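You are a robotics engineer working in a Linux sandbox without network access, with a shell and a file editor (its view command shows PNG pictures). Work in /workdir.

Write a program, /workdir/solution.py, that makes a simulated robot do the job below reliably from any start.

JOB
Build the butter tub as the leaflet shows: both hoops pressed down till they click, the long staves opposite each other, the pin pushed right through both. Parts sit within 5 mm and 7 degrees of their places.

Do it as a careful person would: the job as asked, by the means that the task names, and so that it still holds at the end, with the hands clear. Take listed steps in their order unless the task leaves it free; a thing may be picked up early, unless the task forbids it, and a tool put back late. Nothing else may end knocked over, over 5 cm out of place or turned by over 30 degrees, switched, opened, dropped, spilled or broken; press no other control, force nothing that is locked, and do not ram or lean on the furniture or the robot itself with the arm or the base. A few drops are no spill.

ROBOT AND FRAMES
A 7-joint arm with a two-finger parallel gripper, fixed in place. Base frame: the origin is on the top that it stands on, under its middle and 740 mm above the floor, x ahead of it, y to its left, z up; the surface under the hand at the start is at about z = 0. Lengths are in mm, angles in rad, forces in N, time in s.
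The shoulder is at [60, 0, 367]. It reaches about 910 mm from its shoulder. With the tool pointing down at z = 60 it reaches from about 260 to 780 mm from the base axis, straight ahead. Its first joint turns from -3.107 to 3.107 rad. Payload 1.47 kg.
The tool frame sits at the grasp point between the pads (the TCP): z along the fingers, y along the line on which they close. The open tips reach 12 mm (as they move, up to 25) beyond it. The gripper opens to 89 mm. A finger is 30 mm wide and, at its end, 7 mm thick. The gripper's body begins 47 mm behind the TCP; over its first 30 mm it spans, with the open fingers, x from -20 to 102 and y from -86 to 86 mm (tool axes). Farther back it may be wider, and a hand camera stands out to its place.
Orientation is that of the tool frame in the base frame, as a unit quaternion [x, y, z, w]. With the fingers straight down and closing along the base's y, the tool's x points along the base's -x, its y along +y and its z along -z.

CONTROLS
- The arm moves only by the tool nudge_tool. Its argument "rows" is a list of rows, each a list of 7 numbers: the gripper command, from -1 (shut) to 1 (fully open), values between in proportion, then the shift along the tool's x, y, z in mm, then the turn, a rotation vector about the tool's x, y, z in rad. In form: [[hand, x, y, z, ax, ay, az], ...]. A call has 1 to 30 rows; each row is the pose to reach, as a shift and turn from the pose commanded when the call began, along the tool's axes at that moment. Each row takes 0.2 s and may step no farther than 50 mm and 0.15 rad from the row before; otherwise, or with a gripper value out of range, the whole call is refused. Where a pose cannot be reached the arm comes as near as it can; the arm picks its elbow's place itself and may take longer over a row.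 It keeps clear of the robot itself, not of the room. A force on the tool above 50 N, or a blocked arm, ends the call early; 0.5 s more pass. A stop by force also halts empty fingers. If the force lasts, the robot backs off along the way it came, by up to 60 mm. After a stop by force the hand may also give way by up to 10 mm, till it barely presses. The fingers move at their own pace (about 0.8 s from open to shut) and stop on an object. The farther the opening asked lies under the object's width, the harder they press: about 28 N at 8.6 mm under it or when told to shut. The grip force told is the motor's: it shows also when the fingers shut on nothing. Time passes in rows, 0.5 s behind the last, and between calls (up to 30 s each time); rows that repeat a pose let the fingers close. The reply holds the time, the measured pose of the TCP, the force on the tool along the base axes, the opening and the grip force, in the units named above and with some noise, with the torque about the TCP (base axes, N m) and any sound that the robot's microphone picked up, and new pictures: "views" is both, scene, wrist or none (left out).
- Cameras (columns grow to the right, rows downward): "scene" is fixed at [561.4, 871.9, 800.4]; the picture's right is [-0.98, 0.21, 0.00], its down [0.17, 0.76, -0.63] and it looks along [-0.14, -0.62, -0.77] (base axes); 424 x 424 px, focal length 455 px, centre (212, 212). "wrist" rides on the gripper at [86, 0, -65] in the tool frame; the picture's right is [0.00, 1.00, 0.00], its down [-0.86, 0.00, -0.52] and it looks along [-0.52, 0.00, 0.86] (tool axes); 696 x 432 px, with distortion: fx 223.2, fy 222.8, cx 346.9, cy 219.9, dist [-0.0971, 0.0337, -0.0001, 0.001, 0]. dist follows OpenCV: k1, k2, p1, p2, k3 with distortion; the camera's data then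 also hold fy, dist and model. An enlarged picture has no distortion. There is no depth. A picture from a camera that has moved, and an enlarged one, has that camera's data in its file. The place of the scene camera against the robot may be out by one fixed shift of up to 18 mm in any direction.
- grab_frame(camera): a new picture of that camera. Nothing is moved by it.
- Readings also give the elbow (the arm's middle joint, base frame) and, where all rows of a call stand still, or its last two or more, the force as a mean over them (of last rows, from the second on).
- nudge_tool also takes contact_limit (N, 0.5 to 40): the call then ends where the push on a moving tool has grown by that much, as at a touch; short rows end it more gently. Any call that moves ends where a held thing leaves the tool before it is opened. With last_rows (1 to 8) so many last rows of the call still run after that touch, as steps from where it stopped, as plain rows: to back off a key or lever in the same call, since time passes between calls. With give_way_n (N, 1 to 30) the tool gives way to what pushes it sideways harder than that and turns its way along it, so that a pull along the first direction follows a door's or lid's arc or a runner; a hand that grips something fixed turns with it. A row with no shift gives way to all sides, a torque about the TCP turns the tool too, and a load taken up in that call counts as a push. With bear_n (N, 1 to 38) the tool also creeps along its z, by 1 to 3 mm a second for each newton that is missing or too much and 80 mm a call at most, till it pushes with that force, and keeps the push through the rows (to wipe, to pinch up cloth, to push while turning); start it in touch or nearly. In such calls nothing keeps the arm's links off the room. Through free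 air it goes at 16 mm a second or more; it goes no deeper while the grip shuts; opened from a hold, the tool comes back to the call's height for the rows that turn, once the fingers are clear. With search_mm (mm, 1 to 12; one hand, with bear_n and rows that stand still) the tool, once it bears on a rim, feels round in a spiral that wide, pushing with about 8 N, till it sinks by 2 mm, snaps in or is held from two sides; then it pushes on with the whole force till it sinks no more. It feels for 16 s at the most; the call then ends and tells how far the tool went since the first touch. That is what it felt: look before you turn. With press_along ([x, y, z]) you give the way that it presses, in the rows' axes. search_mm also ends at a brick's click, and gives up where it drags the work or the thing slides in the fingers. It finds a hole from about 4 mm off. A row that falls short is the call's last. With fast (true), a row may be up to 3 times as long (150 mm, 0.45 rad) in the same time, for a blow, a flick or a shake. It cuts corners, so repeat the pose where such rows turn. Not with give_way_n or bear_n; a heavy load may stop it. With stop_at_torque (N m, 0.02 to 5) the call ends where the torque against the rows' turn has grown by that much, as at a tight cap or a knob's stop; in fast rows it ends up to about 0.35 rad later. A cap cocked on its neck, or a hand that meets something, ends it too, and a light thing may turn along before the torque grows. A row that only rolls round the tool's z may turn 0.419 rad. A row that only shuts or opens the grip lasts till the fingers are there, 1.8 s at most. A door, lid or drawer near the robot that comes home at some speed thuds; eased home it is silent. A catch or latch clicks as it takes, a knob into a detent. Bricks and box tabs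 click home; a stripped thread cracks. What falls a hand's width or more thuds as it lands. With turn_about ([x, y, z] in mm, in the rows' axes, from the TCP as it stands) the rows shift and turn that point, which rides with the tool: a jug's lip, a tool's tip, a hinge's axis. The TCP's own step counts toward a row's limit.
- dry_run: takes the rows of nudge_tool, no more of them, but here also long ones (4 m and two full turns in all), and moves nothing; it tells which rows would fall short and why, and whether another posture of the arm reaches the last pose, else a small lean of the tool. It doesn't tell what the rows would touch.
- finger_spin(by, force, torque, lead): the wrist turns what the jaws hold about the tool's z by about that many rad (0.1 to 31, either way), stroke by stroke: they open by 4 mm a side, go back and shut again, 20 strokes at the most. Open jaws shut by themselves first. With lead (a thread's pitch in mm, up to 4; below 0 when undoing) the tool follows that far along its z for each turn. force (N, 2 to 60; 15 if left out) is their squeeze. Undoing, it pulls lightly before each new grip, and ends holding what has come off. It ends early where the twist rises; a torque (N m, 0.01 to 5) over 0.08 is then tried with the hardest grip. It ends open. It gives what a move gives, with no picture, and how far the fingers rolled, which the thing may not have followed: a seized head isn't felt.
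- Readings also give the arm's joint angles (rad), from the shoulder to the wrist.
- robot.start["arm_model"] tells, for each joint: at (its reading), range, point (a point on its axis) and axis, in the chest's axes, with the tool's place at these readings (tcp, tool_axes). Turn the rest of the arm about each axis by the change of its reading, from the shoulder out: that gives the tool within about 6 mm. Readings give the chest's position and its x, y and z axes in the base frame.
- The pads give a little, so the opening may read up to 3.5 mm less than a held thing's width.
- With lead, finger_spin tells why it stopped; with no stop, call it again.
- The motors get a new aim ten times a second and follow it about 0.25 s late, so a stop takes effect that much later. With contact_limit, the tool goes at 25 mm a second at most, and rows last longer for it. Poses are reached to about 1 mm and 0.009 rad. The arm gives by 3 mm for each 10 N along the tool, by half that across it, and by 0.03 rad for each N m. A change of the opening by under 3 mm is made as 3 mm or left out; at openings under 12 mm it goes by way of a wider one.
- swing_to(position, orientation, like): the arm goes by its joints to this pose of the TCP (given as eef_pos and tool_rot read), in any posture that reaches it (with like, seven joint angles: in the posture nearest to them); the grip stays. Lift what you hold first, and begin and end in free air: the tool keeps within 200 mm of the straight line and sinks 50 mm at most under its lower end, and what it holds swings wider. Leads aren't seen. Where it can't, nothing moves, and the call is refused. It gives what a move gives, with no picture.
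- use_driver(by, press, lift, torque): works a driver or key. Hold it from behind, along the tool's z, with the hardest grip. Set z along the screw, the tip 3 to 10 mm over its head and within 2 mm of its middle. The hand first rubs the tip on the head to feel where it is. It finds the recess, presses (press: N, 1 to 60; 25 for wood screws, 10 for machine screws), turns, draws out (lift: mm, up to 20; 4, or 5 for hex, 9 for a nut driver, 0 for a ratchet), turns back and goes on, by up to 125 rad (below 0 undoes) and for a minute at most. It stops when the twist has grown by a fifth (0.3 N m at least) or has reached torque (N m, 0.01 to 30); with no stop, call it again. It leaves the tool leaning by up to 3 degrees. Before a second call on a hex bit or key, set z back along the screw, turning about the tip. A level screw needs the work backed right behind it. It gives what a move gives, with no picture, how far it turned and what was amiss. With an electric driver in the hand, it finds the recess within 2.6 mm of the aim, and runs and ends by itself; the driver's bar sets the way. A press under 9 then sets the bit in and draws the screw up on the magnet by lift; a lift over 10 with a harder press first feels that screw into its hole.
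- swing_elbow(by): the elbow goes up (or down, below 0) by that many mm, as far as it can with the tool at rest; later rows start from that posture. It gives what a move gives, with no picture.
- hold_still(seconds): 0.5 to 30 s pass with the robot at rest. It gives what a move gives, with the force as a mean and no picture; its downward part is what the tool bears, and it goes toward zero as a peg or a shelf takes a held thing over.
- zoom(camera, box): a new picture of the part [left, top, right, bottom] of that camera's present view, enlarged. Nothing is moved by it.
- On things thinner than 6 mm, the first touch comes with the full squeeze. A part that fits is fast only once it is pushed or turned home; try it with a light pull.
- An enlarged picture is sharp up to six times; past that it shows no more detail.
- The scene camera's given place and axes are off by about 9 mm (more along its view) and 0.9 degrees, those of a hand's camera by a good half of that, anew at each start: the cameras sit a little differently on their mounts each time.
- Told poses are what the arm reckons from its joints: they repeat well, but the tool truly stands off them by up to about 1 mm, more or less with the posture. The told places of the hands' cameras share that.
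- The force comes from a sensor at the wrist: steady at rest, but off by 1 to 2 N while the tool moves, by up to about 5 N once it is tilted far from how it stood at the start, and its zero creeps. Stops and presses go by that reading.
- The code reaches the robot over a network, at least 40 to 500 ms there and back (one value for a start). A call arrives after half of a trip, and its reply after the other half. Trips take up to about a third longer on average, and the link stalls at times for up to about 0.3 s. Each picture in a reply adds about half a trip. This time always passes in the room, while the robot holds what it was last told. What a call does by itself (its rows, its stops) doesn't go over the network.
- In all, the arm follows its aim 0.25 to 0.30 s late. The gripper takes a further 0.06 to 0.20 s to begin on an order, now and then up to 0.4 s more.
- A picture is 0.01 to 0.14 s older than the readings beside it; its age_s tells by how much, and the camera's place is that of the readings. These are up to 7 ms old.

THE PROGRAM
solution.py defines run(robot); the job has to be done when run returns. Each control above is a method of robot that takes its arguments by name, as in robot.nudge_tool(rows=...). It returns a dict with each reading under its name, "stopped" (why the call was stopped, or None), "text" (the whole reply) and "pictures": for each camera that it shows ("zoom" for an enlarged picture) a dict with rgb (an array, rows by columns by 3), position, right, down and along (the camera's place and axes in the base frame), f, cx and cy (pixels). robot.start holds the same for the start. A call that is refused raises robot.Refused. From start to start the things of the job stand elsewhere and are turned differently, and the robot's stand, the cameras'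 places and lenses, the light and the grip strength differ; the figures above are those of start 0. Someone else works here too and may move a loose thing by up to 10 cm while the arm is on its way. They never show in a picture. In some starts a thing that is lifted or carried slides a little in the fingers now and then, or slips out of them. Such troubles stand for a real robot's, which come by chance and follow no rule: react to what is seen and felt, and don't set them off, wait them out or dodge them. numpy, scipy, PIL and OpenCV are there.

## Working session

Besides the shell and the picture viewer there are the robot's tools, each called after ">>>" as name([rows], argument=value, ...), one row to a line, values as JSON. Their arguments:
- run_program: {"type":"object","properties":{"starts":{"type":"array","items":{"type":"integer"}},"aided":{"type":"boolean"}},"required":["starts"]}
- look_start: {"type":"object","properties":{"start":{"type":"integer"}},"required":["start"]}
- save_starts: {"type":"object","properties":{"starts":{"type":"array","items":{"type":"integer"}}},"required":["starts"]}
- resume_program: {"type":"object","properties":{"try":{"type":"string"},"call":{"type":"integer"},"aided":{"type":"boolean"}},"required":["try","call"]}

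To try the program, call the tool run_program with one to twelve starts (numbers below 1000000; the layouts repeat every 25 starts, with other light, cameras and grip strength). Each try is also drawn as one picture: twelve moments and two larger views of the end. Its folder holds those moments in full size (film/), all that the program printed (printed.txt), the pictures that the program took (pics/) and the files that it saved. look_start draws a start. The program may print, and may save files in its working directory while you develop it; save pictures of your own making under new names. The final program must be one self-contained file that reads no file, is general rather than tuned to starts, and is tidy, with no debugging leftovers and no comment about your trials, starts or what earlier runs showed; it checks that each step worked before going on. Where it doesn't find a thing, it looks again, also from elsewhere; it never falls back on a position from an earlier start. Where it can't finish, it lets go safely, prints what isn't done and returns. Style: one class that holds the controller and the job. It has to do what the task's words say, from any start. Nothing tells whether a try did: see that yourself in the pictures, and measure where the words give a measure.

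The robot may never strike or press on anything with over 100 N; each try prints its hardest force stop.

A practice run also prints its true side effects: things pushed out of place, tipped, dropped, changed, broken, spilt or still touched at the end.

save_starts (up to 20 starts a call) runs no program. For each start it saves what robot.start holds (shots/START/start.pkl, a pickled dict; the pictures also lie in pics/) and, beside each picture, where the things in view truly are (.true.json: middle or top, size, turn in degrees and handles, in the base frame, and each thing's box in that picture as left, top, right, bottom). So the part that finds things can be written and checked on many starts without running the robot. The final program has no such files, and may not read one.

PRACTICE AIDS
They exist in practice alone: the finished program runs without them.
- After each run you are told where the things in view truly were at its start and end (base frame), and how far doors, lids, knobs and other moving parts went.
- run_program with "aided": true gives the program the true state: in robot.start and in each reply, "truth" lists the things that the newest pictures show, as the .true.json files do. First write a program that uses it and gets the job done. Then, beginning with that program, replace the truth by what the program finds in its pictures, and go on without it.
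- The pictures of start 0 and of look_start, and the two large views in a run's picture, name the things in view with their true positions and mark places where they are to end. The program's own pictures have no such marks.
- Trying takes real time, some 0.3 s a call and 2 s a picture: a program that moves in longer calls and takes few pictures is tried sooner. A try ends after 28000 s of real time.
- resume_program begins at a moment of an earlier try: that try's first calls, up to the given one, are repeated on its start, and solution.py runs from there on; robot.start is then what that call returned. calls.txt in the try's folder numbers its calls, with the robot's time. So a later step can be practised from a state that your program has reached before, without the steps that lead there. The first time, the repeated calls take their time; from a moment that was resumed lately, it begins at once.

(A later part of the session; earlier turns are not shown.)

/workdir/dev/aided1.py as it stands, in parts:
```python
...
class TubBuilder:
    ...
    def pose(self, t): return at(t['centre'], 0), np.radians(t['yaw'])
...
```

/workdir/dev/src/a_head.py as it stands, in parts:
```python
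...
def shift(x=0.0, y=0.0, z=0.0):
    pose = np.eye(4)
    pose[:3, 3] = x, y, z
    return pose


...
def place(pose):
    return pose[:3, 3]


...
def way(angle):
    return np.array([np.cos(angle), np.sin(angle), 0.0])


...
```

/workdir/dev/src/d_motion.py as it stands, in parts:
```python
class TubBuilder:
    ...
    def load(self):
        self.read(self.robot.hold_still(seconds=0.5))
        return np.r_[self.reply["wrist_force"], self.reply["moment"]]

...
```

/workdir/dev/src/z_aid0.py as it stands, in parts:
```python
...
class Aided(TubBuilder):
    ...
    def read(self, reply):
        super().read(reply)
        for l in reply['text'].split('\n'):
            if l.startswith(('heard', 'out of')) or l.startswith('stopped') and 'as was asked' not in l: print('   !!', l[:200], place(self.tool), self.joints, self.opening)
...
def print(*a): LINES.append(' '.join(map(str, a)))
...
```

```bash
cd /workdir/dev/src; cat z_aid0.py; cat ../vis.py; cat ../sum.sh; cat ../sheet.py
```

```text
import pickle, traceback
np.set_printoptions(precision=2, suppress=True, linewidth=170)
class Aided(TubBuilder):
    def __init__(self, robot):
        self.log = []; self.T = {}; self.known = []
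        super().__init__(robot)
    def note(self, *a): print('    ', *[round(float(x), 1) if isinstance(x, float) else x for x in a])
    def read(self, reply):
        super().read(reply)
        for l in reply['text'].split('\n'):
            if l.startswith(('heard', 'out of')) or l.startswith('stopped') and 'as was asked' not in l: print('   !!', l[:200], place(self.tool), self.joints, self.opening)
    def set_wrist(self, f):
        q = self.joints; super().set_wrist(f); print('  wrist', f, q, self.joints)
    def keep(self, kind, thing, reply, key):
        for t in reply['truth']:
            if 'stave' not in t['name'] or 'stand' in t['name']: self.T[t['name']] = t
        self.log.append(dict(kind=kind, name=thing and thing.name, index=[p is thing for p in self.parts].index(True) if thing else None, pic=reply['pictures'][key], truth=reply['truth'],
            tool=self.tool, eef=reply.get('eef_pos'), opening=self.opening, poses=[p.pose for p in self.parts], held=self.held if self.holding else None, tub=self.tub, joints=self.joints))
        return reply['truth']
    def wide_look(self, kind='wide', thing=None): return self.keep(kind, thing, self.robot.grab_frame(camera='wrist'), 'wrist')
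    def close_look(self, kind, thing, margin): return self.keep(kind, thing, self.zoom(apply(thing.pose, thing.edges[:, :3]), margin), 'zoom')
    def true_pose(self, thing, t):
        c, a = np.array(t['centre']), np.radians(t['yaw'])
        if 'hoop' in thing.name: return shift(*c[:2], t['foot_top_z'][0]) @ turn(z=heading(thing.pose) if thing.pose is not None else 0)
        if thing is self.pin: return shift(*c) @ turn(z=a) @ turn(y=-.028 if c[2] < 10 else -.021 if 110 < c[2] < 128 else 0)
        if thing.name.endswith('stave'): return shift(*c[:2], t['foot_top_z'][0]) @ turn(z=a - QUARTER) @ shift(1.0)
        return shift(*c[:2], t['foot_top_z'][0]) @ turn(z=a)
    def mine(self, thing, ts):
        ts = [t for t in ts if t['name'] == thing.name]
        if thing.name.endswith('stave'): ts = sorted([t for t in ts if norm((t['centre'] - place(thing.pose))[:2]) < 40], key=lambda t: norm((t['centre'] - place(thing.pose))[:2]))
        return ts[0] if ts else None
    def set_stand(self):
        for k, s in enumerate(self.staves):
            if not any(s is b for b in self.built): s.pose = self.stand.pose @ shift(105 - 70 * (k % 4), 45 if k < 4 else -45, 8) @ turn(z=-QUARTER) @ shift(1.0)
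    def survey(self):
        for t in self.robot.start['truth']: self.T[t['name']] = t
        self.move(at_height(self.tool, 320))
        for da in (0, -.9, .9):
            self.across(polar(self.back + da, 330, 320)); ts = self.wide_look()
            if any(t['name'] == 'tub bottom' for t in ts): break
        self.bottom.pose = self.frame.pose = self.true_pose(self.bottom, self.T['tub bottom'])
        self.back = bearing(self.frame.pose); self.set_wrist(0)
        for roll, z in ((-1.9, 230), (-.6, 150), (.6, 230), (1.9, 150)):
            self.across(polar(self.back, max(radius(self.frame.pose), 300), z, roll)); self.close_look('calib', self.frame, 15)
        self.move(at_height(self.tool, 320))
        for da in (-.9, .9):
            self.across(polar(self.back + da, 400, 320)); self.wide_look()
        self.tub = self.bottom.pose; self.back = heading(self.tub) + QUARTER
        for p in self.parts:
            if p.name in self.T and not p.name.endswith('stave') and p is not self.bottom: p.pose = self.true_pose(p, self.T[p.name])
        self.set_stand()
        for p, xy in ((self.lid, (-500, -40)), (self.narrow, (390, -60)), (self.wide, (190, -50)), (self.pin, (220, 140))):
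            if p.pose is None: p.pose = self.tub @ shift(*xy)
    def find(self, thing):
        for _ in range(3):
            pose = thing.pose
            self.choose([(0, [polar(bearing(pose), np.clip(radius(pose), 300, 640), 170, -QUARTER)], None)])
            self.travel(polar(bearing(pose), np.clip(radius(pose), *((240, 500) if self.wrist() else (300, 640))), 270 if thing is self.stand else 170, -QUARTER))
            t = self.mine(thing, self.wide_look('find', thing))
            if t is None: raise Setback('not seen ' + thing.name)
            thing.pose = self.true_pose(thing, t)
            if thing is self.stand: self.set_stand()
            self.close_look('found', thing, 45 if thing is self.stand else 20)
            if gap(pose, thing.pose) > 8: print('EVENT moved (find)', thing.name, place(pose), t)
            if gap(pose, thing.pose) < 120: return
    def track(self, thing):
        t = self.mine(thing, self.close_look('track', thing, 14))
        if t is None or gap(self.true_pose(thing, t), thing.pose) > 8:
            print('EVENT moved (track)', thing.name, place(thing.pose), place(self.tool), t)
            if thing.name.endswith('stave'): self.stand.pose = self.true_pose(self.stand, self.T['stave stand']); self.move(raised(self.tool, 60)); self.find(self.stand)
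            raise Setback('moved')
        thing.pose = self.true_pose(thing, t)
    def check_hold(self):
        thing = self.holding; t = self.mine(thing, self.close_look('held', thing, 22))
        if t is None: print('EVENT held thing not seen', thing.name); return
        mid = np.array([-1.0, 0, thing.height / 2]) if thing.name.endswith('stave') else np.array([0, 0, 0 if thing is self.pin else thing.height / 2])
        want, got = apply(self.held, mid), apply(inv(self.tool), np.array(t['centre'])); tilt = np.degrees(np.arccos(min(1, thing.pose[2, 2])))
        print('    held', thing.name, got - want, 'tilt', t['tilt'], round(tilt, 1), 'open', self.opening, 'z', round(self.tool[2, 3]), self.joints)
        if norm(got - want) > 4 or abs(t['tilt'] - tilt) > 3 and thing is not self.pin:
            print('EVENT slide', thing.name, got - want, t); self.wide_look('slide', thing); self.robot.grab_frame(camera='scene')
            if thing.name.endswith('stave') and t['tilt'] > 2: self.held = turn(y=np.radians(t['tilt']) * np.sign((got - want)[0]) * (1 if tilt > 2 or abs(self.held[0, 2]) < .03 else -.5)) @ self.held
            self.held = shift(*(got - apply(self.held, mid)) * (1, 0, 1)) @ self.held; thing.pose = self.tool @ self.held
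    def inspect(self, thing):
        t = self.mine(thing, self.close_look('inspect', thing, 14))
        print('  -> ', thing.name, t and ((inv(thing.pose) @ self.true_pose(thing, t))[:3, 3], round(np.degrees(wrap(heading(self.true_pose(thing, t)) - heading(thing.pose)))), t['tilt']))
        if t and thing is self.pin: thing.pose = self.true_pose(thing, t)
    def free_spot(self, *a):
        self.wide_look('spot')
        best = []
        for x in range(220, 420, 10):
            for y in range(-120, 130, 10):
                c = self.tub @ shift(x, y); pts = [place(c @ shift(s)) for s in np.linspace(-95, 110, 9)]; d = 45
                for n, r in (('narrow hoop', 70), ('pin rest', 62)):
                    if n in self.T: d = min(d, min(norm((p - self.T[n]['centre'])[:2]) - r for p in pts))
                d = min(d, min(np.hypot(max(0, p[0] - 131), max(0, abs(p[1]) - 137)) - 40 for p in pts))
                best.append((d - .02 * np.hypot(x - 230, y) - max(0, radius(c) - 560), x, y))
        b = max(best); print('spot', b); return self.tub @ shift(*b[1:])
import builtins
LINES = []
def print(*a): LINES.append(' '.join(map(str, a)))
def run(robot):
    b = Aided(robot)
    try: b.build(); print('DONE', b.reply['clock'])
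    except Setback as e:
        print('FAILED', e); b.wide_look('fail'); print(robot.grab_frame(camera='scene')['truth'])
    except Exception: print('CRASH', traceback.format_exc())
    pickle.dump(dict(start={k: v for k, v in robot.start.items()}, log=b.log), open('log.pkl', 'wb'))
    open('log.txt', 'w').write('\n'.join(LINES) + '\n'); builtins.print([l[:60] for l in LINES if l.startswith(('FAIL', 'DONE', 'CRASH'))])
import numpy as np, cv2
from scipy.spatial.transform import Rotation as Ro
from scipy.optimize import least_squares
np.set_printoptions(precision=3,suppress=True,linewidth=170)
def cam(c,D):
    C=np.c_[c['right'],c['down'],c['along']]
    U,_,V=np.linalg.svd(C); C=U@V
    return np.asarray(c['position'])+C@D[:3], C@Ro.from_rotvec(np.asarray(D[3:6])/1000).as_matrix()
def pj(c,D,P):
    o,C=cam(c,D); q=(P-o)@C; x,y=q[...,0]/q[...,2],q[...,1]/q[...,2]
    if 'dist' in c:
        k1,k2,p1,p2,k3=c['dist']; r2=x*x+y*y; f=1+k1*r2+k2*r2*r2
        x,y=x*f+2*p1*x*y+p2*(r2+2*x*x),y*f+p1*(r2+2*y*y)+2*p2*x*y
    return np.stack([c['f']*x+c['cx'],c.get('fy',c['f'])*y+c['cy']],-1)-.5
def back(c,D,u,z):
    o,C=cam(c,D); u=np.asarray(u,float)+.5
    d=np.stack([(u[...,0]-c['cx'])/c['f'],(u[...,1]-c['cy'])/c['f'],np.ones(u.shape[:-1])],-1)@C.T
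    return o+d*((z-o[2])/d[...,2])[...,None]
def circ(c,r,z,n=90,a0=0,a1=2*np.pi):
    a=a0+(np.arange(n)+.5)/n*(a1-a0)
    return np.c_[c[0]+r*np.cos(a),c[1]+r*np.sin(a),np.full(n,z)],np.c_[-np.sin(a),np.cos(a),np.zeros(n)]
def seg(A,B,n=12):
    A,B=np.asarray(A,float),np.asarray(B,float); t=(np.arange(n)+.5)[:,None]/n
    return A+t*(B-A),np.tile((B-A)/np.linalg.norm(B-A),(n,1))
def hits(img,u,t,reach):
    n=np.c_[-t[:,1],t[:,0]]; s=np.arange(-reach-1,reach+1.01,.5)
    pr=0
    for k in(-2,-1,0,1,2):
        m=(u+k*t)[:,None,:]+s[None,:,None]*n[:,None,:]
        pr=pr+cv2.remap(img,m[...,0].astype('f4'),m[...,1].astype('f4'),cv2.INTER_LINEAR,borderMode=cv2.BORDER_REPLICATE)/5
    g=np.linalg.norm(pr[:,2:]-pr[:,:-2],axis=2); s=s[1:-1]
    k=np.argmax((g*np.exp(-.5*(s/reach)**2))[:,1:-1],1)+1; i=np.arange(len(u))
    a,b,c=g[i,k-1],g[i,k],g[i,k+1]; den=a-2*b+c
    off=s[k]+.5*np.clip(.5*(a-c)/np.where(den<0,den,-1),-1,1)
    H,W=img.shape[:2]
    ok=(b>=a)&(b>=c)&(b>2.5)&(u[:,0]>3)&(u[:,0]<W-4)&(u[:,1]>3)&(u[:,1]<H-4)
    return u+off[:,None]*n,n,ok
def fit(pics,model,x0,free,getD,reaches=(12,8,5,3,2,2),show=None):
    """model(x,eye)-> P,T,vis"""
    x=np.array(x0,float); imgs=[cv2.GaussianBlur(p['rgb'].astype('f4'),(0,0),.8) for p in pics]
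    for reach in reaches:
        obs=[]
        for p,im in zip(pics,imgs):
            D=getD(x); eye=cam(p,D)[0]; P,T,v=model(x,eye); u=pj(p,D,P); t=pj(p,D,P+T*.1)-u; t/=np.linalg.norm(t,axis=1)[:,None]
            h,n,ok=hits(im,u,t,reach); obs.append((eye,h,n,ok&v))
        def res(y):
            z=x.copy(); z[free]=y
            return np.concatenate([((pj(p,getD(z),model(z,e)[0])-h)*n).sum(1)[ok] for p,(e,h,n,ok) in zip(pics,obs)])
        r=least_squares(res,x[free],loss='cauchy',f_scale=max(.5,reach/5),diff_step=None); x[free]=r.x
    print('n',len(r.fun),'med',np.median(abs(r.fun)))
    if show:
        out=[]
        for p,(e,h,n,ok) in zip(pics,obs):
            im=cv2.resize(p['rgb'][:,:,::-1],None,fx=1.2,fy=1.2,interpolation=cv2.INTER_CUBIC); P,T,v=model(x,e); u=pj(p,getD(x),P)
            for a,o,w in zip(u,ok,v):
                if w: cv2.circle(im,tuple(np.int32(((a+.5)*1.2-.5)*16)),14,(0,255,0) if o else (0,0,255),-1,cv2.LINE_AA,4)
            out.append(cv2.resize(im,(835,520)))
        out+=[out[0]*0]*(len(out)%2)
        cv2.imwrite(show,np.vstack([np.hstack(out[i:i+2]) for i in range(0,len(out),2)]))
    return x
#!/bin/bash
for d in runs/$1_start*; do echo "== $d"; grep -E '^  wrist|EVENT|proud|Refused|first|short |drag|^the|FAIL|DONE|out of|thud|left the' $d/log.txt | grep -v '^\[{' | grep -v ' held [a-z]* [a-z]* \[' | grep -v -e '->' | sed -E 's/^  wrist (-?[01]).*/w\1/; s/\{.name.*tilt.: ([0-9]+).*/tilt \1/; s/stave proud ([-0-9.]+).*/s\1/' | cut -c1-170 | tr '\n' '|' | sed 's/  */ /g'; echo; done
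import sys,cv2,numpy as np
out=sys.argv[1]; cols=int(sys.argv[2]); sc=float(sys.argv[3]); fs=sys.argv[4:]
ims=[cv2.imread(f) for f in fs]
ims=[cv2.resize(i,None,fx=sc,fy=sc,interpolation=cv2.INTER_CUBIC if sc>1 else cv2.INTER_AREA) for i in ims]
h=max(i.shape[0] for i in ims); w=max(i.shape[1] for i in ims)
rows=(len(ims)+cols-1)//cols
S=np.zeros((rows*h,cols*w,3),np.uint8)
for k,i in enumerate(ims):
    cv2.putText(i,fs[k].split('/')[-1][:-4],(3,12),0,0.45,(0,255,255),1)
    S[k//cols*h:k//cols*h+i.shape[0],k%cols*w:k%cols*w+i.shape[1]]=i
cv2.imwrite(out,S)
```

```bash
cd /workdir; ls shots/0 shots/0/pics start0/pics; python -c "
import pickle
d=pickle.load(open('runs/046_start28/log.pkl','rb'))
for i,e in enumerate(d['log']): print(i,e['kind'],e['name'],e['pic']['rgb'].shape,round(e['pic']['f']),round(e['tool'][2,3]),end=' | ')
print(d['log'][0]['pic'].keys()); print(d['log'][1]['pic'].keys()); print(d['log'][0]['truth'][:3]); print(d['start'].keys())
"; du -sh runs; df -h . | tail -1
```

```text
shots/0:
pics
start.pkl

shots/0/pics:
000_scene.json
000_scene.png
000_scene.true.json
000_wrist.json
000_wrist.png
000_wrist.true.json

start0/pics:
000_scene.json
000_scene.png
000_wrist.json
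000_wrist.png
0 wide None (432, 696, 3) 223 320 | 1 calib frame (434, 696, 3) 491 230 | 2 calib frame (434, 696, 3) 437 150 | 3 calib frame (434, 696, 3) 463 231 | 4 calib frame (434, 696, 3) 318 150 | 5 wide None (432, 696, 3) 223 320 | 6 wide None (432, 696, 3) 223 319 | 7 find wide hoop (432, 696, 3) 223 170 | 8 found wide hoop (434, 696, 3) 519 170 | 9 track wide hoop (434, 696, 3) 454 116 | 10 track wide hoop (434, 696, 3) 357 59 | 11 held wide hoop (434, 696, 3) 282 127 | 12 held wide hoop (434, 696, 3) 282 102 | 13 inspect wide hoop (434, 696, 3) 436 120 | 14 find locking pin (432, 696, 3) 223 171 | 15 found locking pin (434, 696, 3) 463 171 | 16 spot None (432, 696, 3) 223 171 | 17 track locking pin (434, 696, 3) 394 118 | 18 track locking pin (434, 696, 3) 310 63 | 19 held locking pin (434, 696, 3) 247 101 | 20 held locking pin (434, 696, 3) 247 98 | 21 inspect locking pin (434, 696, 3) 367 124 | 22 track locking pin (434, 696, 3) 393 141 | 23 track locking pin (434, 696, 3) 310 85 | 24 held locking pin (434, 696, 3) 246 124 | 25 held locking pin (434, 696, 3) 246 71 | 26 find stave stand (432, 696, 3) 223 270 | 27 found stave stand (434, 696, 3) 376 270 | 28 track long stave (434, 696, 3) 786 233 | 29 track long stave (434, 696, 3) 565 179 | 30 held long stave (434, 696, 3) 345 269 | 31 held long stave (434, 696, 3) 345 306 | 32 held long stave (434, 696, 3) 345 177 | 33 inspect long stave (434, 696, 3) 682 215 | 34 track long stave (434, 696, 3) 786 234 | 35 track long stave (434, 696, 3) 562 178 | 36 held long stave (434, 696, 3) 343 267 | 37 held long stave (434, 696, 3) 343 305 | 38 held long stave (434, 696, 3) 343 176 | 39 inspect long stave (434, 696, 3) 678 215 | 40 track short stave (434, 696, 3) 822 195 | 41 track short stave (434, 696, 3) 597 141 | 42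 held short stave (434, 696, 3) 385 237 | 43 held short stave (434, 696, 3) 385 275 | 44 held short stave (434, 696, 3) 385 145 | 45 inspect short stave (434, 696, 3) 876 215 | 46 track short stave (434, 696, 3) 826 195 | 47 track short stave (434, 696, 3) 593 140 | 48 held short stave (434, 696, 3) 384 238 | 49 held short stave (434, 696, 3) 384 275 | 50 held short stave (434, 696, 3) 384 146 | 51 inspect short stave (434, 696, 3) 871 215 | 52 track short stave (434, 696, 3) 823 194 | 53 track short stave (434, 696, 3) 592 140 | 54 held short stave (434, 696, 3) 385 238 | 55 held short stave (434, 696, 3) 385 276 | 56 held short stave (434, 696, 3) 385 145 | 57 inspect short stave (434, 696, 3) 872 215 | 58 track short stave (434, 696, 3) 825 195 | 59 track short stave (434, 696, 3) 594 140 | 60 held short stave (434, 696, 3) 385 238 | 61 held short stave (434, 696, 3) 385 275 | 62 held short stave (434, 696, 3) 385 147 | 63 inspect short stave (434, 696, 3) 874 215 | 64 track short stave (434, 696, 3) 828 196 | 65 track short stave (434, 696, 3) 595 140 | 66 held short stave (434, 696, 3) 386 238 | 67 held short stave (434, 696, 3) 386 275 | 68 held short stave (434, 696, 3) 386 146 | 69 inspect short stave (434, 696, 3) 872 215 | 70 track short stave (434, 696, 3) 828 196 | 71 track short stave (434, 696, 3) 592 139 | 72 held short stave (434, 696, 3) 383 237 | 73 held short stave (434, 696, 3) 383 275 | 74 held short stave (434, 696, 3) 383 146 | 75 inspect short stave (434, 696, 3) 867 214 | 76 find narrow hoop (432, 696, 3) 223 170 | 77 found narrow hoop (434, 696, 3) 565 170 | 78 track narrow hoop (434, 696, 3) 474 106 | 79 track narrow hoop (434, 696, 3) 372 51 | 80 held narrow hoop (434, 696, 3) 307 124 | 81 held narrow hoop (434, 696, 3) 307 223 | 82 inspect narrow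 hoop (434, 696, 3) 489 211 | 83 find locking pin (432, 696, 3) 223 170 | 84 found locking pin (434, 696, 3) 490 170 | 85 spot None (432, 696, 3) 223 170 | 86 track locking pin (434, 696, 3) 359 102 | 87 track locking pin (434, 696, 3) 275 47 | 88 held locking pin (434, 696, 3) 221 85 | 89 held locking pin (434, 696, 3) 221 205 | 90 inspect locking pin (434, 696, 3) 335 200 | 91 track locking pin (434, 696, 3) 362 216 | 92 track locking pin (434, 696, 3) 274 161 | 93 held locking pin (434, 696, 3) 220 199 | 94 held locking pin (434, 696, 3) 220 70 | 95 find tub lid (432, 696, 3) 223 171 | 96 found tub lid (434, 696, 3) 576 171 | 97 track tub lid (434, 696, 3) 470 93 | 98 find tub lid (432, 696, 3) 223 170 | 99 found tub lid (434, 696, 3) 585 170 | 100 track tub lid (434, 696, 3) 537 121 | 101 track tub lid (434, 696, 3) 411 66 | 102 held tub lid (434, 696, 3) 314 114 | 103 held tub lid (434, 696, 3) 314 228 | 104 inspect tub lid (434, 696, 3) 521 224 | 105 find locking pin (432, 696, 3) 223 170 | 106 found locking pin (434, 696, 3) 525 170 | 107 spot None (432, 696, 3) 223 170 | 108 track locking pin (434, 696, 3) 558 105 | 109 track locking pin (434, 696, 3) 488 49 | 110 held locking pin (434, 696, 3) 413 86 | 111 held locking pin (434, 696, 3) 413 72 | 112 find locking pin (432, 696, 3) 223 170 | 113 found locking pin (434, 696, 3) 525 170 | 114 track locking pin (434, 696, 3) 562 104 | 115 track locking pin (434, 696, 3) 490 50 | 116 held locking pin (434, 696, 3) 419 85 | 117 held locking pin (434, 696, 3) 419 150 | 118 inspect locking pin (434, 696, 3) 544 220 | dict_keys(['position', 'right', 'down', 'along', 'f', 'cx', 'cy', 'fy', 'dist', 'model', 'age_s', 'rgb'])
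dict_keys(['position', 'right', 'down', 'along', 'f', 'cx', 'cy', 'age_s', 'rgb'])
[{'name': 'long stave', 'centre': [559.0, 129.0, 77.0], 'size': [51.0, 15.0, 138.0], 'yaw': -138.0, 'tilt': 0, 'foot_top_z': [8.0, 146.0]}, {'name': 'short stave', 'centre': [499.0, 195.0, 58.0], 'size': [51.0, 15.0, 100.0], 'yaw': -138.0, 'tilt': 0, 'foot_top_z': [8.0, 108.0]}, {'name': 'short stave', 'centre': [447.0, 149.0, 58.0], 'size': [51.0, 15.0, 100.0], 'yaw': -138.0, 'tilt': 0, 'foot_top_z': [8.0, 108.0]}]
dict_keys(['stopped', 'text', 'clock', 'eef_pos', 'tool_rot', 'wrist_force', 'moment', 'opening', 'grip_force', 'joint angles', 'elbow', 'chest position', 'chest axes', 'truth', 'pictures', 'arm_model'])
1.3G	runs
/dev/vda        252G  2.7G   79G   4% /
```

View /workdir/start0/pics/000_scene.png

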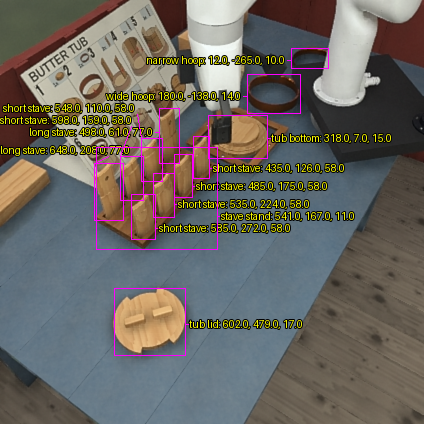

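```bash
cd /workdir; cat > dev/ds.py <<'E'
import pickle, cv2, numpy as np
def load(r): return pickle.load(open(f'/workdir/runs/{r}/log.pkl','rb'))
def sheet(ims, out, cols, scale=1.0, labels=None):
    ims=[cv2.resize(np.ascontiguousarray(i[:,:,::-1]) if i.ndim==3 else cv2.cvtColor(i,cv2.COLOR_GRAY2BGR),None,fx=scale,fy=scale,interpolation=cv2.INTER_AREA if scale<1 else cv2.INTER_CUBIC) for i in ims]
    h=max(i.shape[0] for i in ims); w=max(i.shape[1] for i in ims); rows=(len(ims)+cols-1)//cols
    S=np.zeros((rows*h,cols*w,3),np.uint8)
    for k,i in enumerate(ims):
        if labels: cv2.putText(i,str(labels[k]),(3,12),0,0.45,(0,255,255),1)
        S[k//cols*h:k//cols*h+i.shape[0],k%cols*w:k%cols*w+i.shape[1]]=i
    cv2.imwrite(out,S)
E
cd dev; python -c "
from ds import *
L=load('046_start28')['log']
ix=[0,5,6,1,2,7,9,10,11,13,14,18,19,21,26,27]
sheet([L[i]['pic']['rgb'] for i in ix],'a.png',4,0.6,[f\"{i} {L[i]['kind']}\" for i in ix])
ix=[28,29,31,32,33,53,54,56,75,81,82,90,101,103,117,118]
sheet([L[i]['pic']['rgb'] for i in ix],'b.png',4,0.6,[f\"{i} {L[i]['kind']}\" for i in ix])
"
```

```text
(no output)
```

View /workdir/dev/a.png

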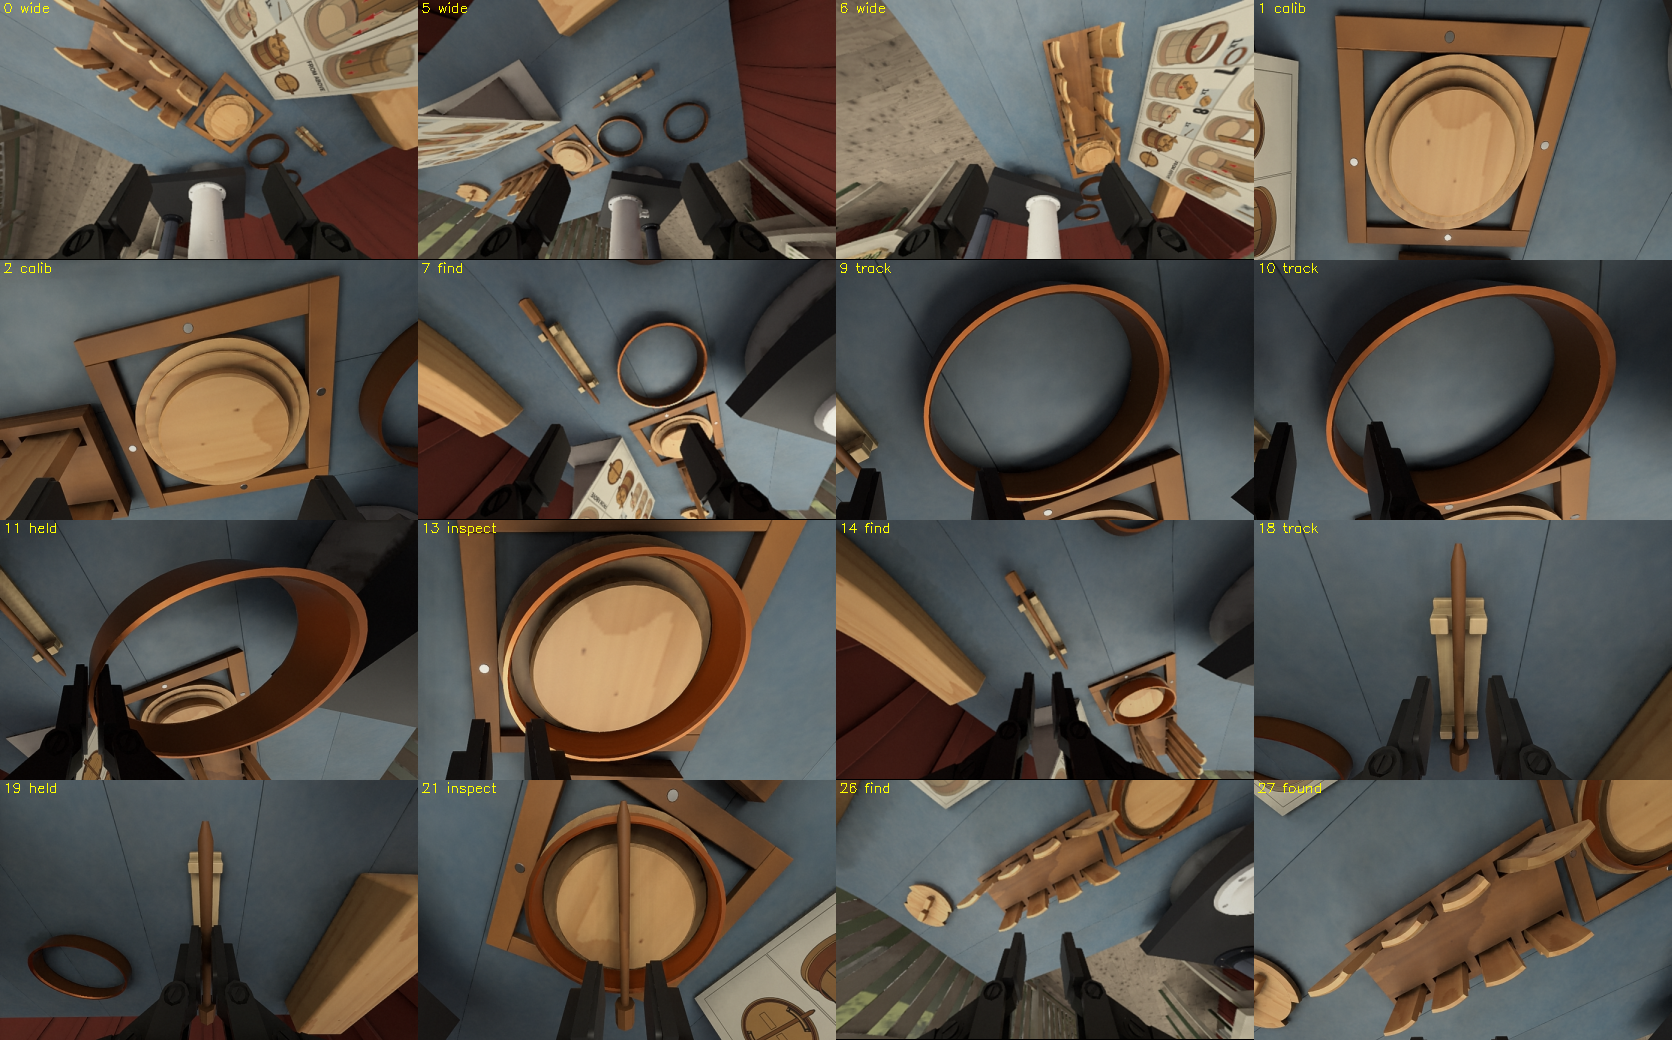

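View /workdir/dev/b.png

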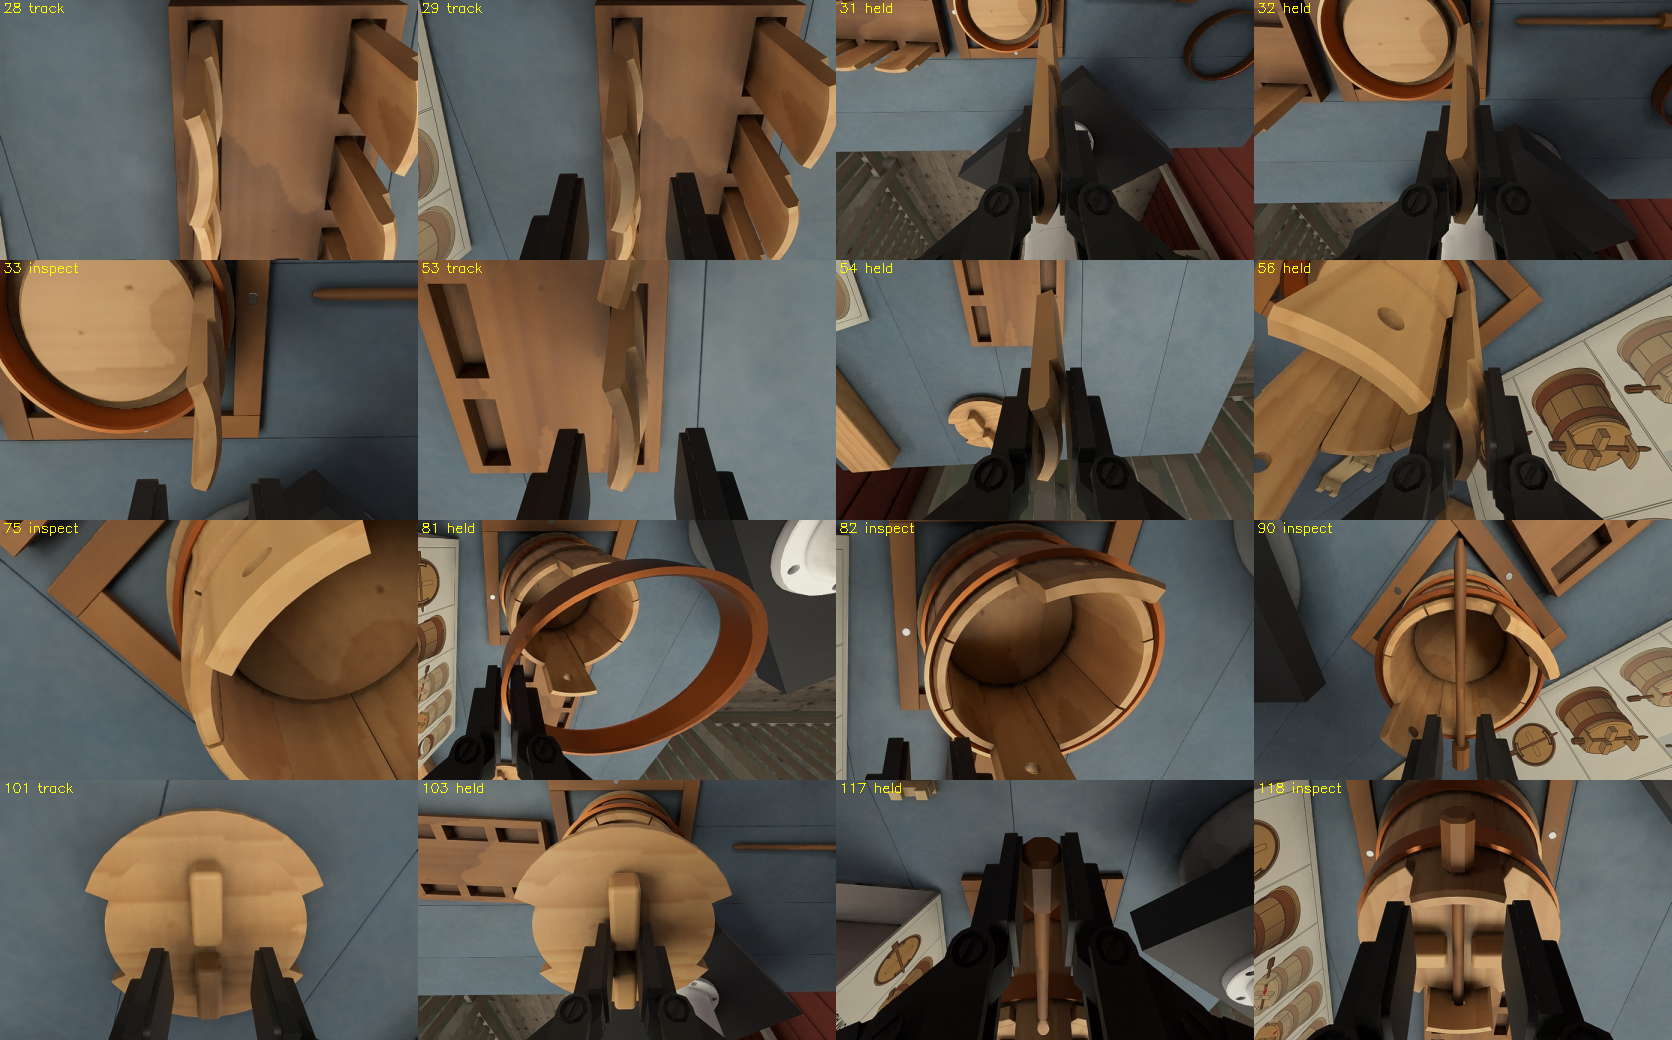

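```bash
cd /workdir/dev; python -c "
from ds import *
import sys
np.set_printoptions(precision=5,suppress=True,linewidth=170)
from numpy.linalg import inv
d=load('046_start28');L=d['log']
print(d['start']['eef_pos'],d['start']['tool_rot'])
for i in (1,2,3,9,10,31,54,117):
    p=L[i]['pic']; T=np.eye(4); T[:3]=np.c_[p['right'],p['down'],p['along'],p['position']]
    M=inv(L[i]['tool'])@T
    print(i,p['right'],p['position'],p['f'],p['cx'],M[:3,3],M[:3,2],M[0,0])
"
cat > /workdir/dev/src/c_vision.py <<'E'


# ---------------------------------------------------------------- pictures

BINS = 12


class View:
    """An enlarged picture from the hand's camera, with the edges of the wood and copper in it."""

    def __init__(self, picture, tool, mount):
        self.tool, self.pose = tool, tool @ mount
        self.f, self.centre = picture["f"], np.array([picture["cx"], picture["cy"]]) - 0.5
        image = cv2.GaussianBlur(picture["rgb"].astype(np.float32), (0, 0), 1.1)
        self.size = np.array(image.shape[1::-1])
        self.warmth = (image[..., 0] - image[..., 2]) / (image[..., 0] + image[..., 2] + 10)
        tone = np.dstack([np.log(image[..., :2].mean(2) + 15), 1.5 * self.warmth])
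        du, dv = (cv2.Sobel(tone, cv2.CV_32F, k, 1 - k) / 8 for k in (1, 0))
        doubled = ((du + 1j * dv) ** 2).sum(2)
        slope = np.sqrt(doubled)
        low = max(0.008, 2.5 * np.median(abs(slope)))
        found = cv2.Canny(*(np.int16(1e4 * part) for part in (slope.real, slope.imag)), 1e4 * low, 2e4 * low, L2gradient=True)
        found = (found > 0) & (cv2.dilate(self.warmth, np.ones((5, 5))) > 0.12)
        angles = np.angle(cv2.GaussianBlur(doubled.real, (0, 0), 1) + 1j * cv2.GaussianBlur(doubled.imag, (0, 0), 1))
        self.pixels, self.angles = np.argwhere(found)[:, ::-1].astype(float), angles[found] / 2
        self.tree = cKDTree(self.key(self.pixels, self.angles))
        alike = [found & (np.cos(angles - 2 * np.pi * k / BINS) > 0.85) for k in range(BINS)]
        self.distance = np.array([cv2.distanceTransform(np.uint8(~mask), cv2.DIST_L2, 3) for mask in alike])

    @staticmethod
    def key(pixels, angles):
        return np.c_[pixels, 6 * np.cos(2 * angles), 6 * np.sin(2 * angles)]

    def project(self, edges, poses):
        """Pixel, angle of the normal and mm per pixel of each edge sample, for one pose or a stack of them."""
        seen = inv(self.pose) @ poses
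        spin = seen[..., :3, :3].swapaxes(-1, -2)
        points = edges[:, :3] @ spin + seen[..., None, :3, 3]
        normals = np.cross(points, edges[:, 3:6] @ spin)
        if edges[:, 6].any():
            points += edges[:, 6:] * normals / norm(normals, axis=-1, keepdims=True)
        scale = np.maximum(points[..., 2], 1) / self.f
        return points[..., :2] / scale[..., None] + self.centre, np.arctan2(normals[..., 1], normals[..., 0]), scale

    def shows(self, pixels):
        return ((pixels > 2) & (pixels < self.size - 3)).all(-1)

    def on_plane(self, pixels, z):
        rays = np.c_[(pixels - self.centre) / self.f, np.ones(len(pixels))] @ self.pose[:3, :3].T
        return place(self.pose) + rays * ((z - self.pose[2, 3]) / np.minimum(rays[:, 2], -0.01))[:, None]

    def agreement(self, edges, poses, tolerance):
        """For each sample, from 0 to 1: how near it lies to an edge of the picture that runs its way."""
        pixels, angles, scale = self.project(edges, poses)
        u, v = np.moveaxis(np.clip(pixels + 0.5, 0, self.size - 1).astype(int), -1, 0)
        distance = self.distance[np.rint(angles * BINS / np.pi).astype(int) % BINS, v, u]
        return self.shows(pixels) * np.exp(-0.5 * (np.minimum(distance, 200) / np.hypot(tolerance / scale, 1)) ** 2)
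E
sed -i 's/^from scipy.spatial.transform import Rotation/from scipy.spatial import cKDTree\nfrom scipy.spatial.transform import Rotation/' src/a_head.py
cat > lab.py <<'E'
from ds import *
import glob,time
np.set_printoptions(precision=2,suppress=True,linewidth=170)
for f in ('a_head','b_shapes','c_vision'): exec(compile(open(f'/workdir/dev/src/{f}.py').read(),f,'exec'))
def told_mount(d):
    p=d['start']['pictures']['wrist']; T=np.eye(4); T[:3]=np.c_[p['right'],p['down'],p['along'],p['position']]
    tool=shift(*d['start']['eef_pos']); tool[:3,:3]=Rotation.from_quat(d['start']['tool_rot']).as_matrix()
    M=inv(tool)@T; M[:3,:3]=Rotation.from_matrix(M[:3,:3]).as_matrix(); return M
def flat(p):
    if 'dist' not in p: return p
    K=np.array([[p['f'],0,p['cx']-.5],[0,p['fy'],p['cy']-.5],[0,0,1]]); N=K.copy(); N[0,0]=N[1,1]=f=205
    return dict(p,rgb=cv2.undistort(p['rgb'],K,np.array(p['dist']),None,N),f=f)
def edgepic(v,rgb):
    im=(rgb*0.7).astype(np.uint8); q=v.pixels.astype(int); im[q[:,1],q[:,0]]=(255,255,255); return im
E
python -c "
from lab import *
ims=[];lab=[]
for r,ix in (('046_start28',[0,9,29,54]),('046_start49',[0,9,29,54]),('045_start29',[0,9,29,54]),('046_start40',[0,9,18,19])):
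    d=load(r);M=told_mount(d)
    for i in ix:
        e=d['log'][min(i,len(d['log'])-1)];p=flat(e['pic']);t=time.time();v=View(p,e['tool'],M);ims.append(edgepic(v,p['rgb']));lab.append(f'{r} {i} {len(v.pixels)} {time.time()-t:.2f}')
sheet(ims,'a.png',4,0.7,lab)
"
```

```text
[459.5, -56.6, 262.1] [0.0, 1.0, 0.001, 0.0]
1 [-0.7318  0.6815  0.0068] [ 274.6 -184.4  296. ] 491.4 237.0 [ 86.85483  -0.43893 -65.69357] [-0.51717  0.00085  0.85587] 0.001999437609701102
2 [-0.85   -0.5267 -0.0024] [ 379.4 -196.3  215.1] 437.2 311.7 [ 86.3496    0.66121 -65.3    ] [-0.51786 -0.00264  0.8555 ] -0.0010815245302338457
3 [ 0.1814 -0.9835  0.0014] [ 419.  -105.8  296.5] 462.9 403.8 [ 85.87669   0.31842 -65.64398] [-0.51702  0.00048  0.85597] 0.002160797225927372
9 [-0.2584  0.966   0.0049] [  69.4 -318.3  181.7] 453.9 157.5 [ 86.95528  -0.48253 -65.55659] [-0.51835 -0.00239  0.85514] -0.0014720373076076232
10 [-0.259   0.9659  0.0021] [  70.2 -318.3  124.9] 357.1 128.4 [ 86.90685  -0.07413 -65.55062] [-0.51784  0.00037  0.85551] 0.0011108991844706114
31 [-0.7101 -0.7041  0.0002] [ 293.2 -209.8  371.4] 345.3 355.8 [ 86.79457   0.72087 -65.47246] [-0.51765 -0.00123  0.85565] -0.001136717107587106
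54 [-0.6708  0.7416  0.0092] [381.9  91.1 303.4] 385.1 362.4 [ 87.01602  -0.51192 -64.93228] [-0.51837  0.00063  0.85519] 0.0006817678784058897
117 [-0.7062  0.708   0.0011] [  36.2 -346.7  212.4] 419.2 345.2 [ 87.09749  -0.66466 -65.45117] [-0.51666 -0.00129  0.85618] 8.880222395546185e-05
```

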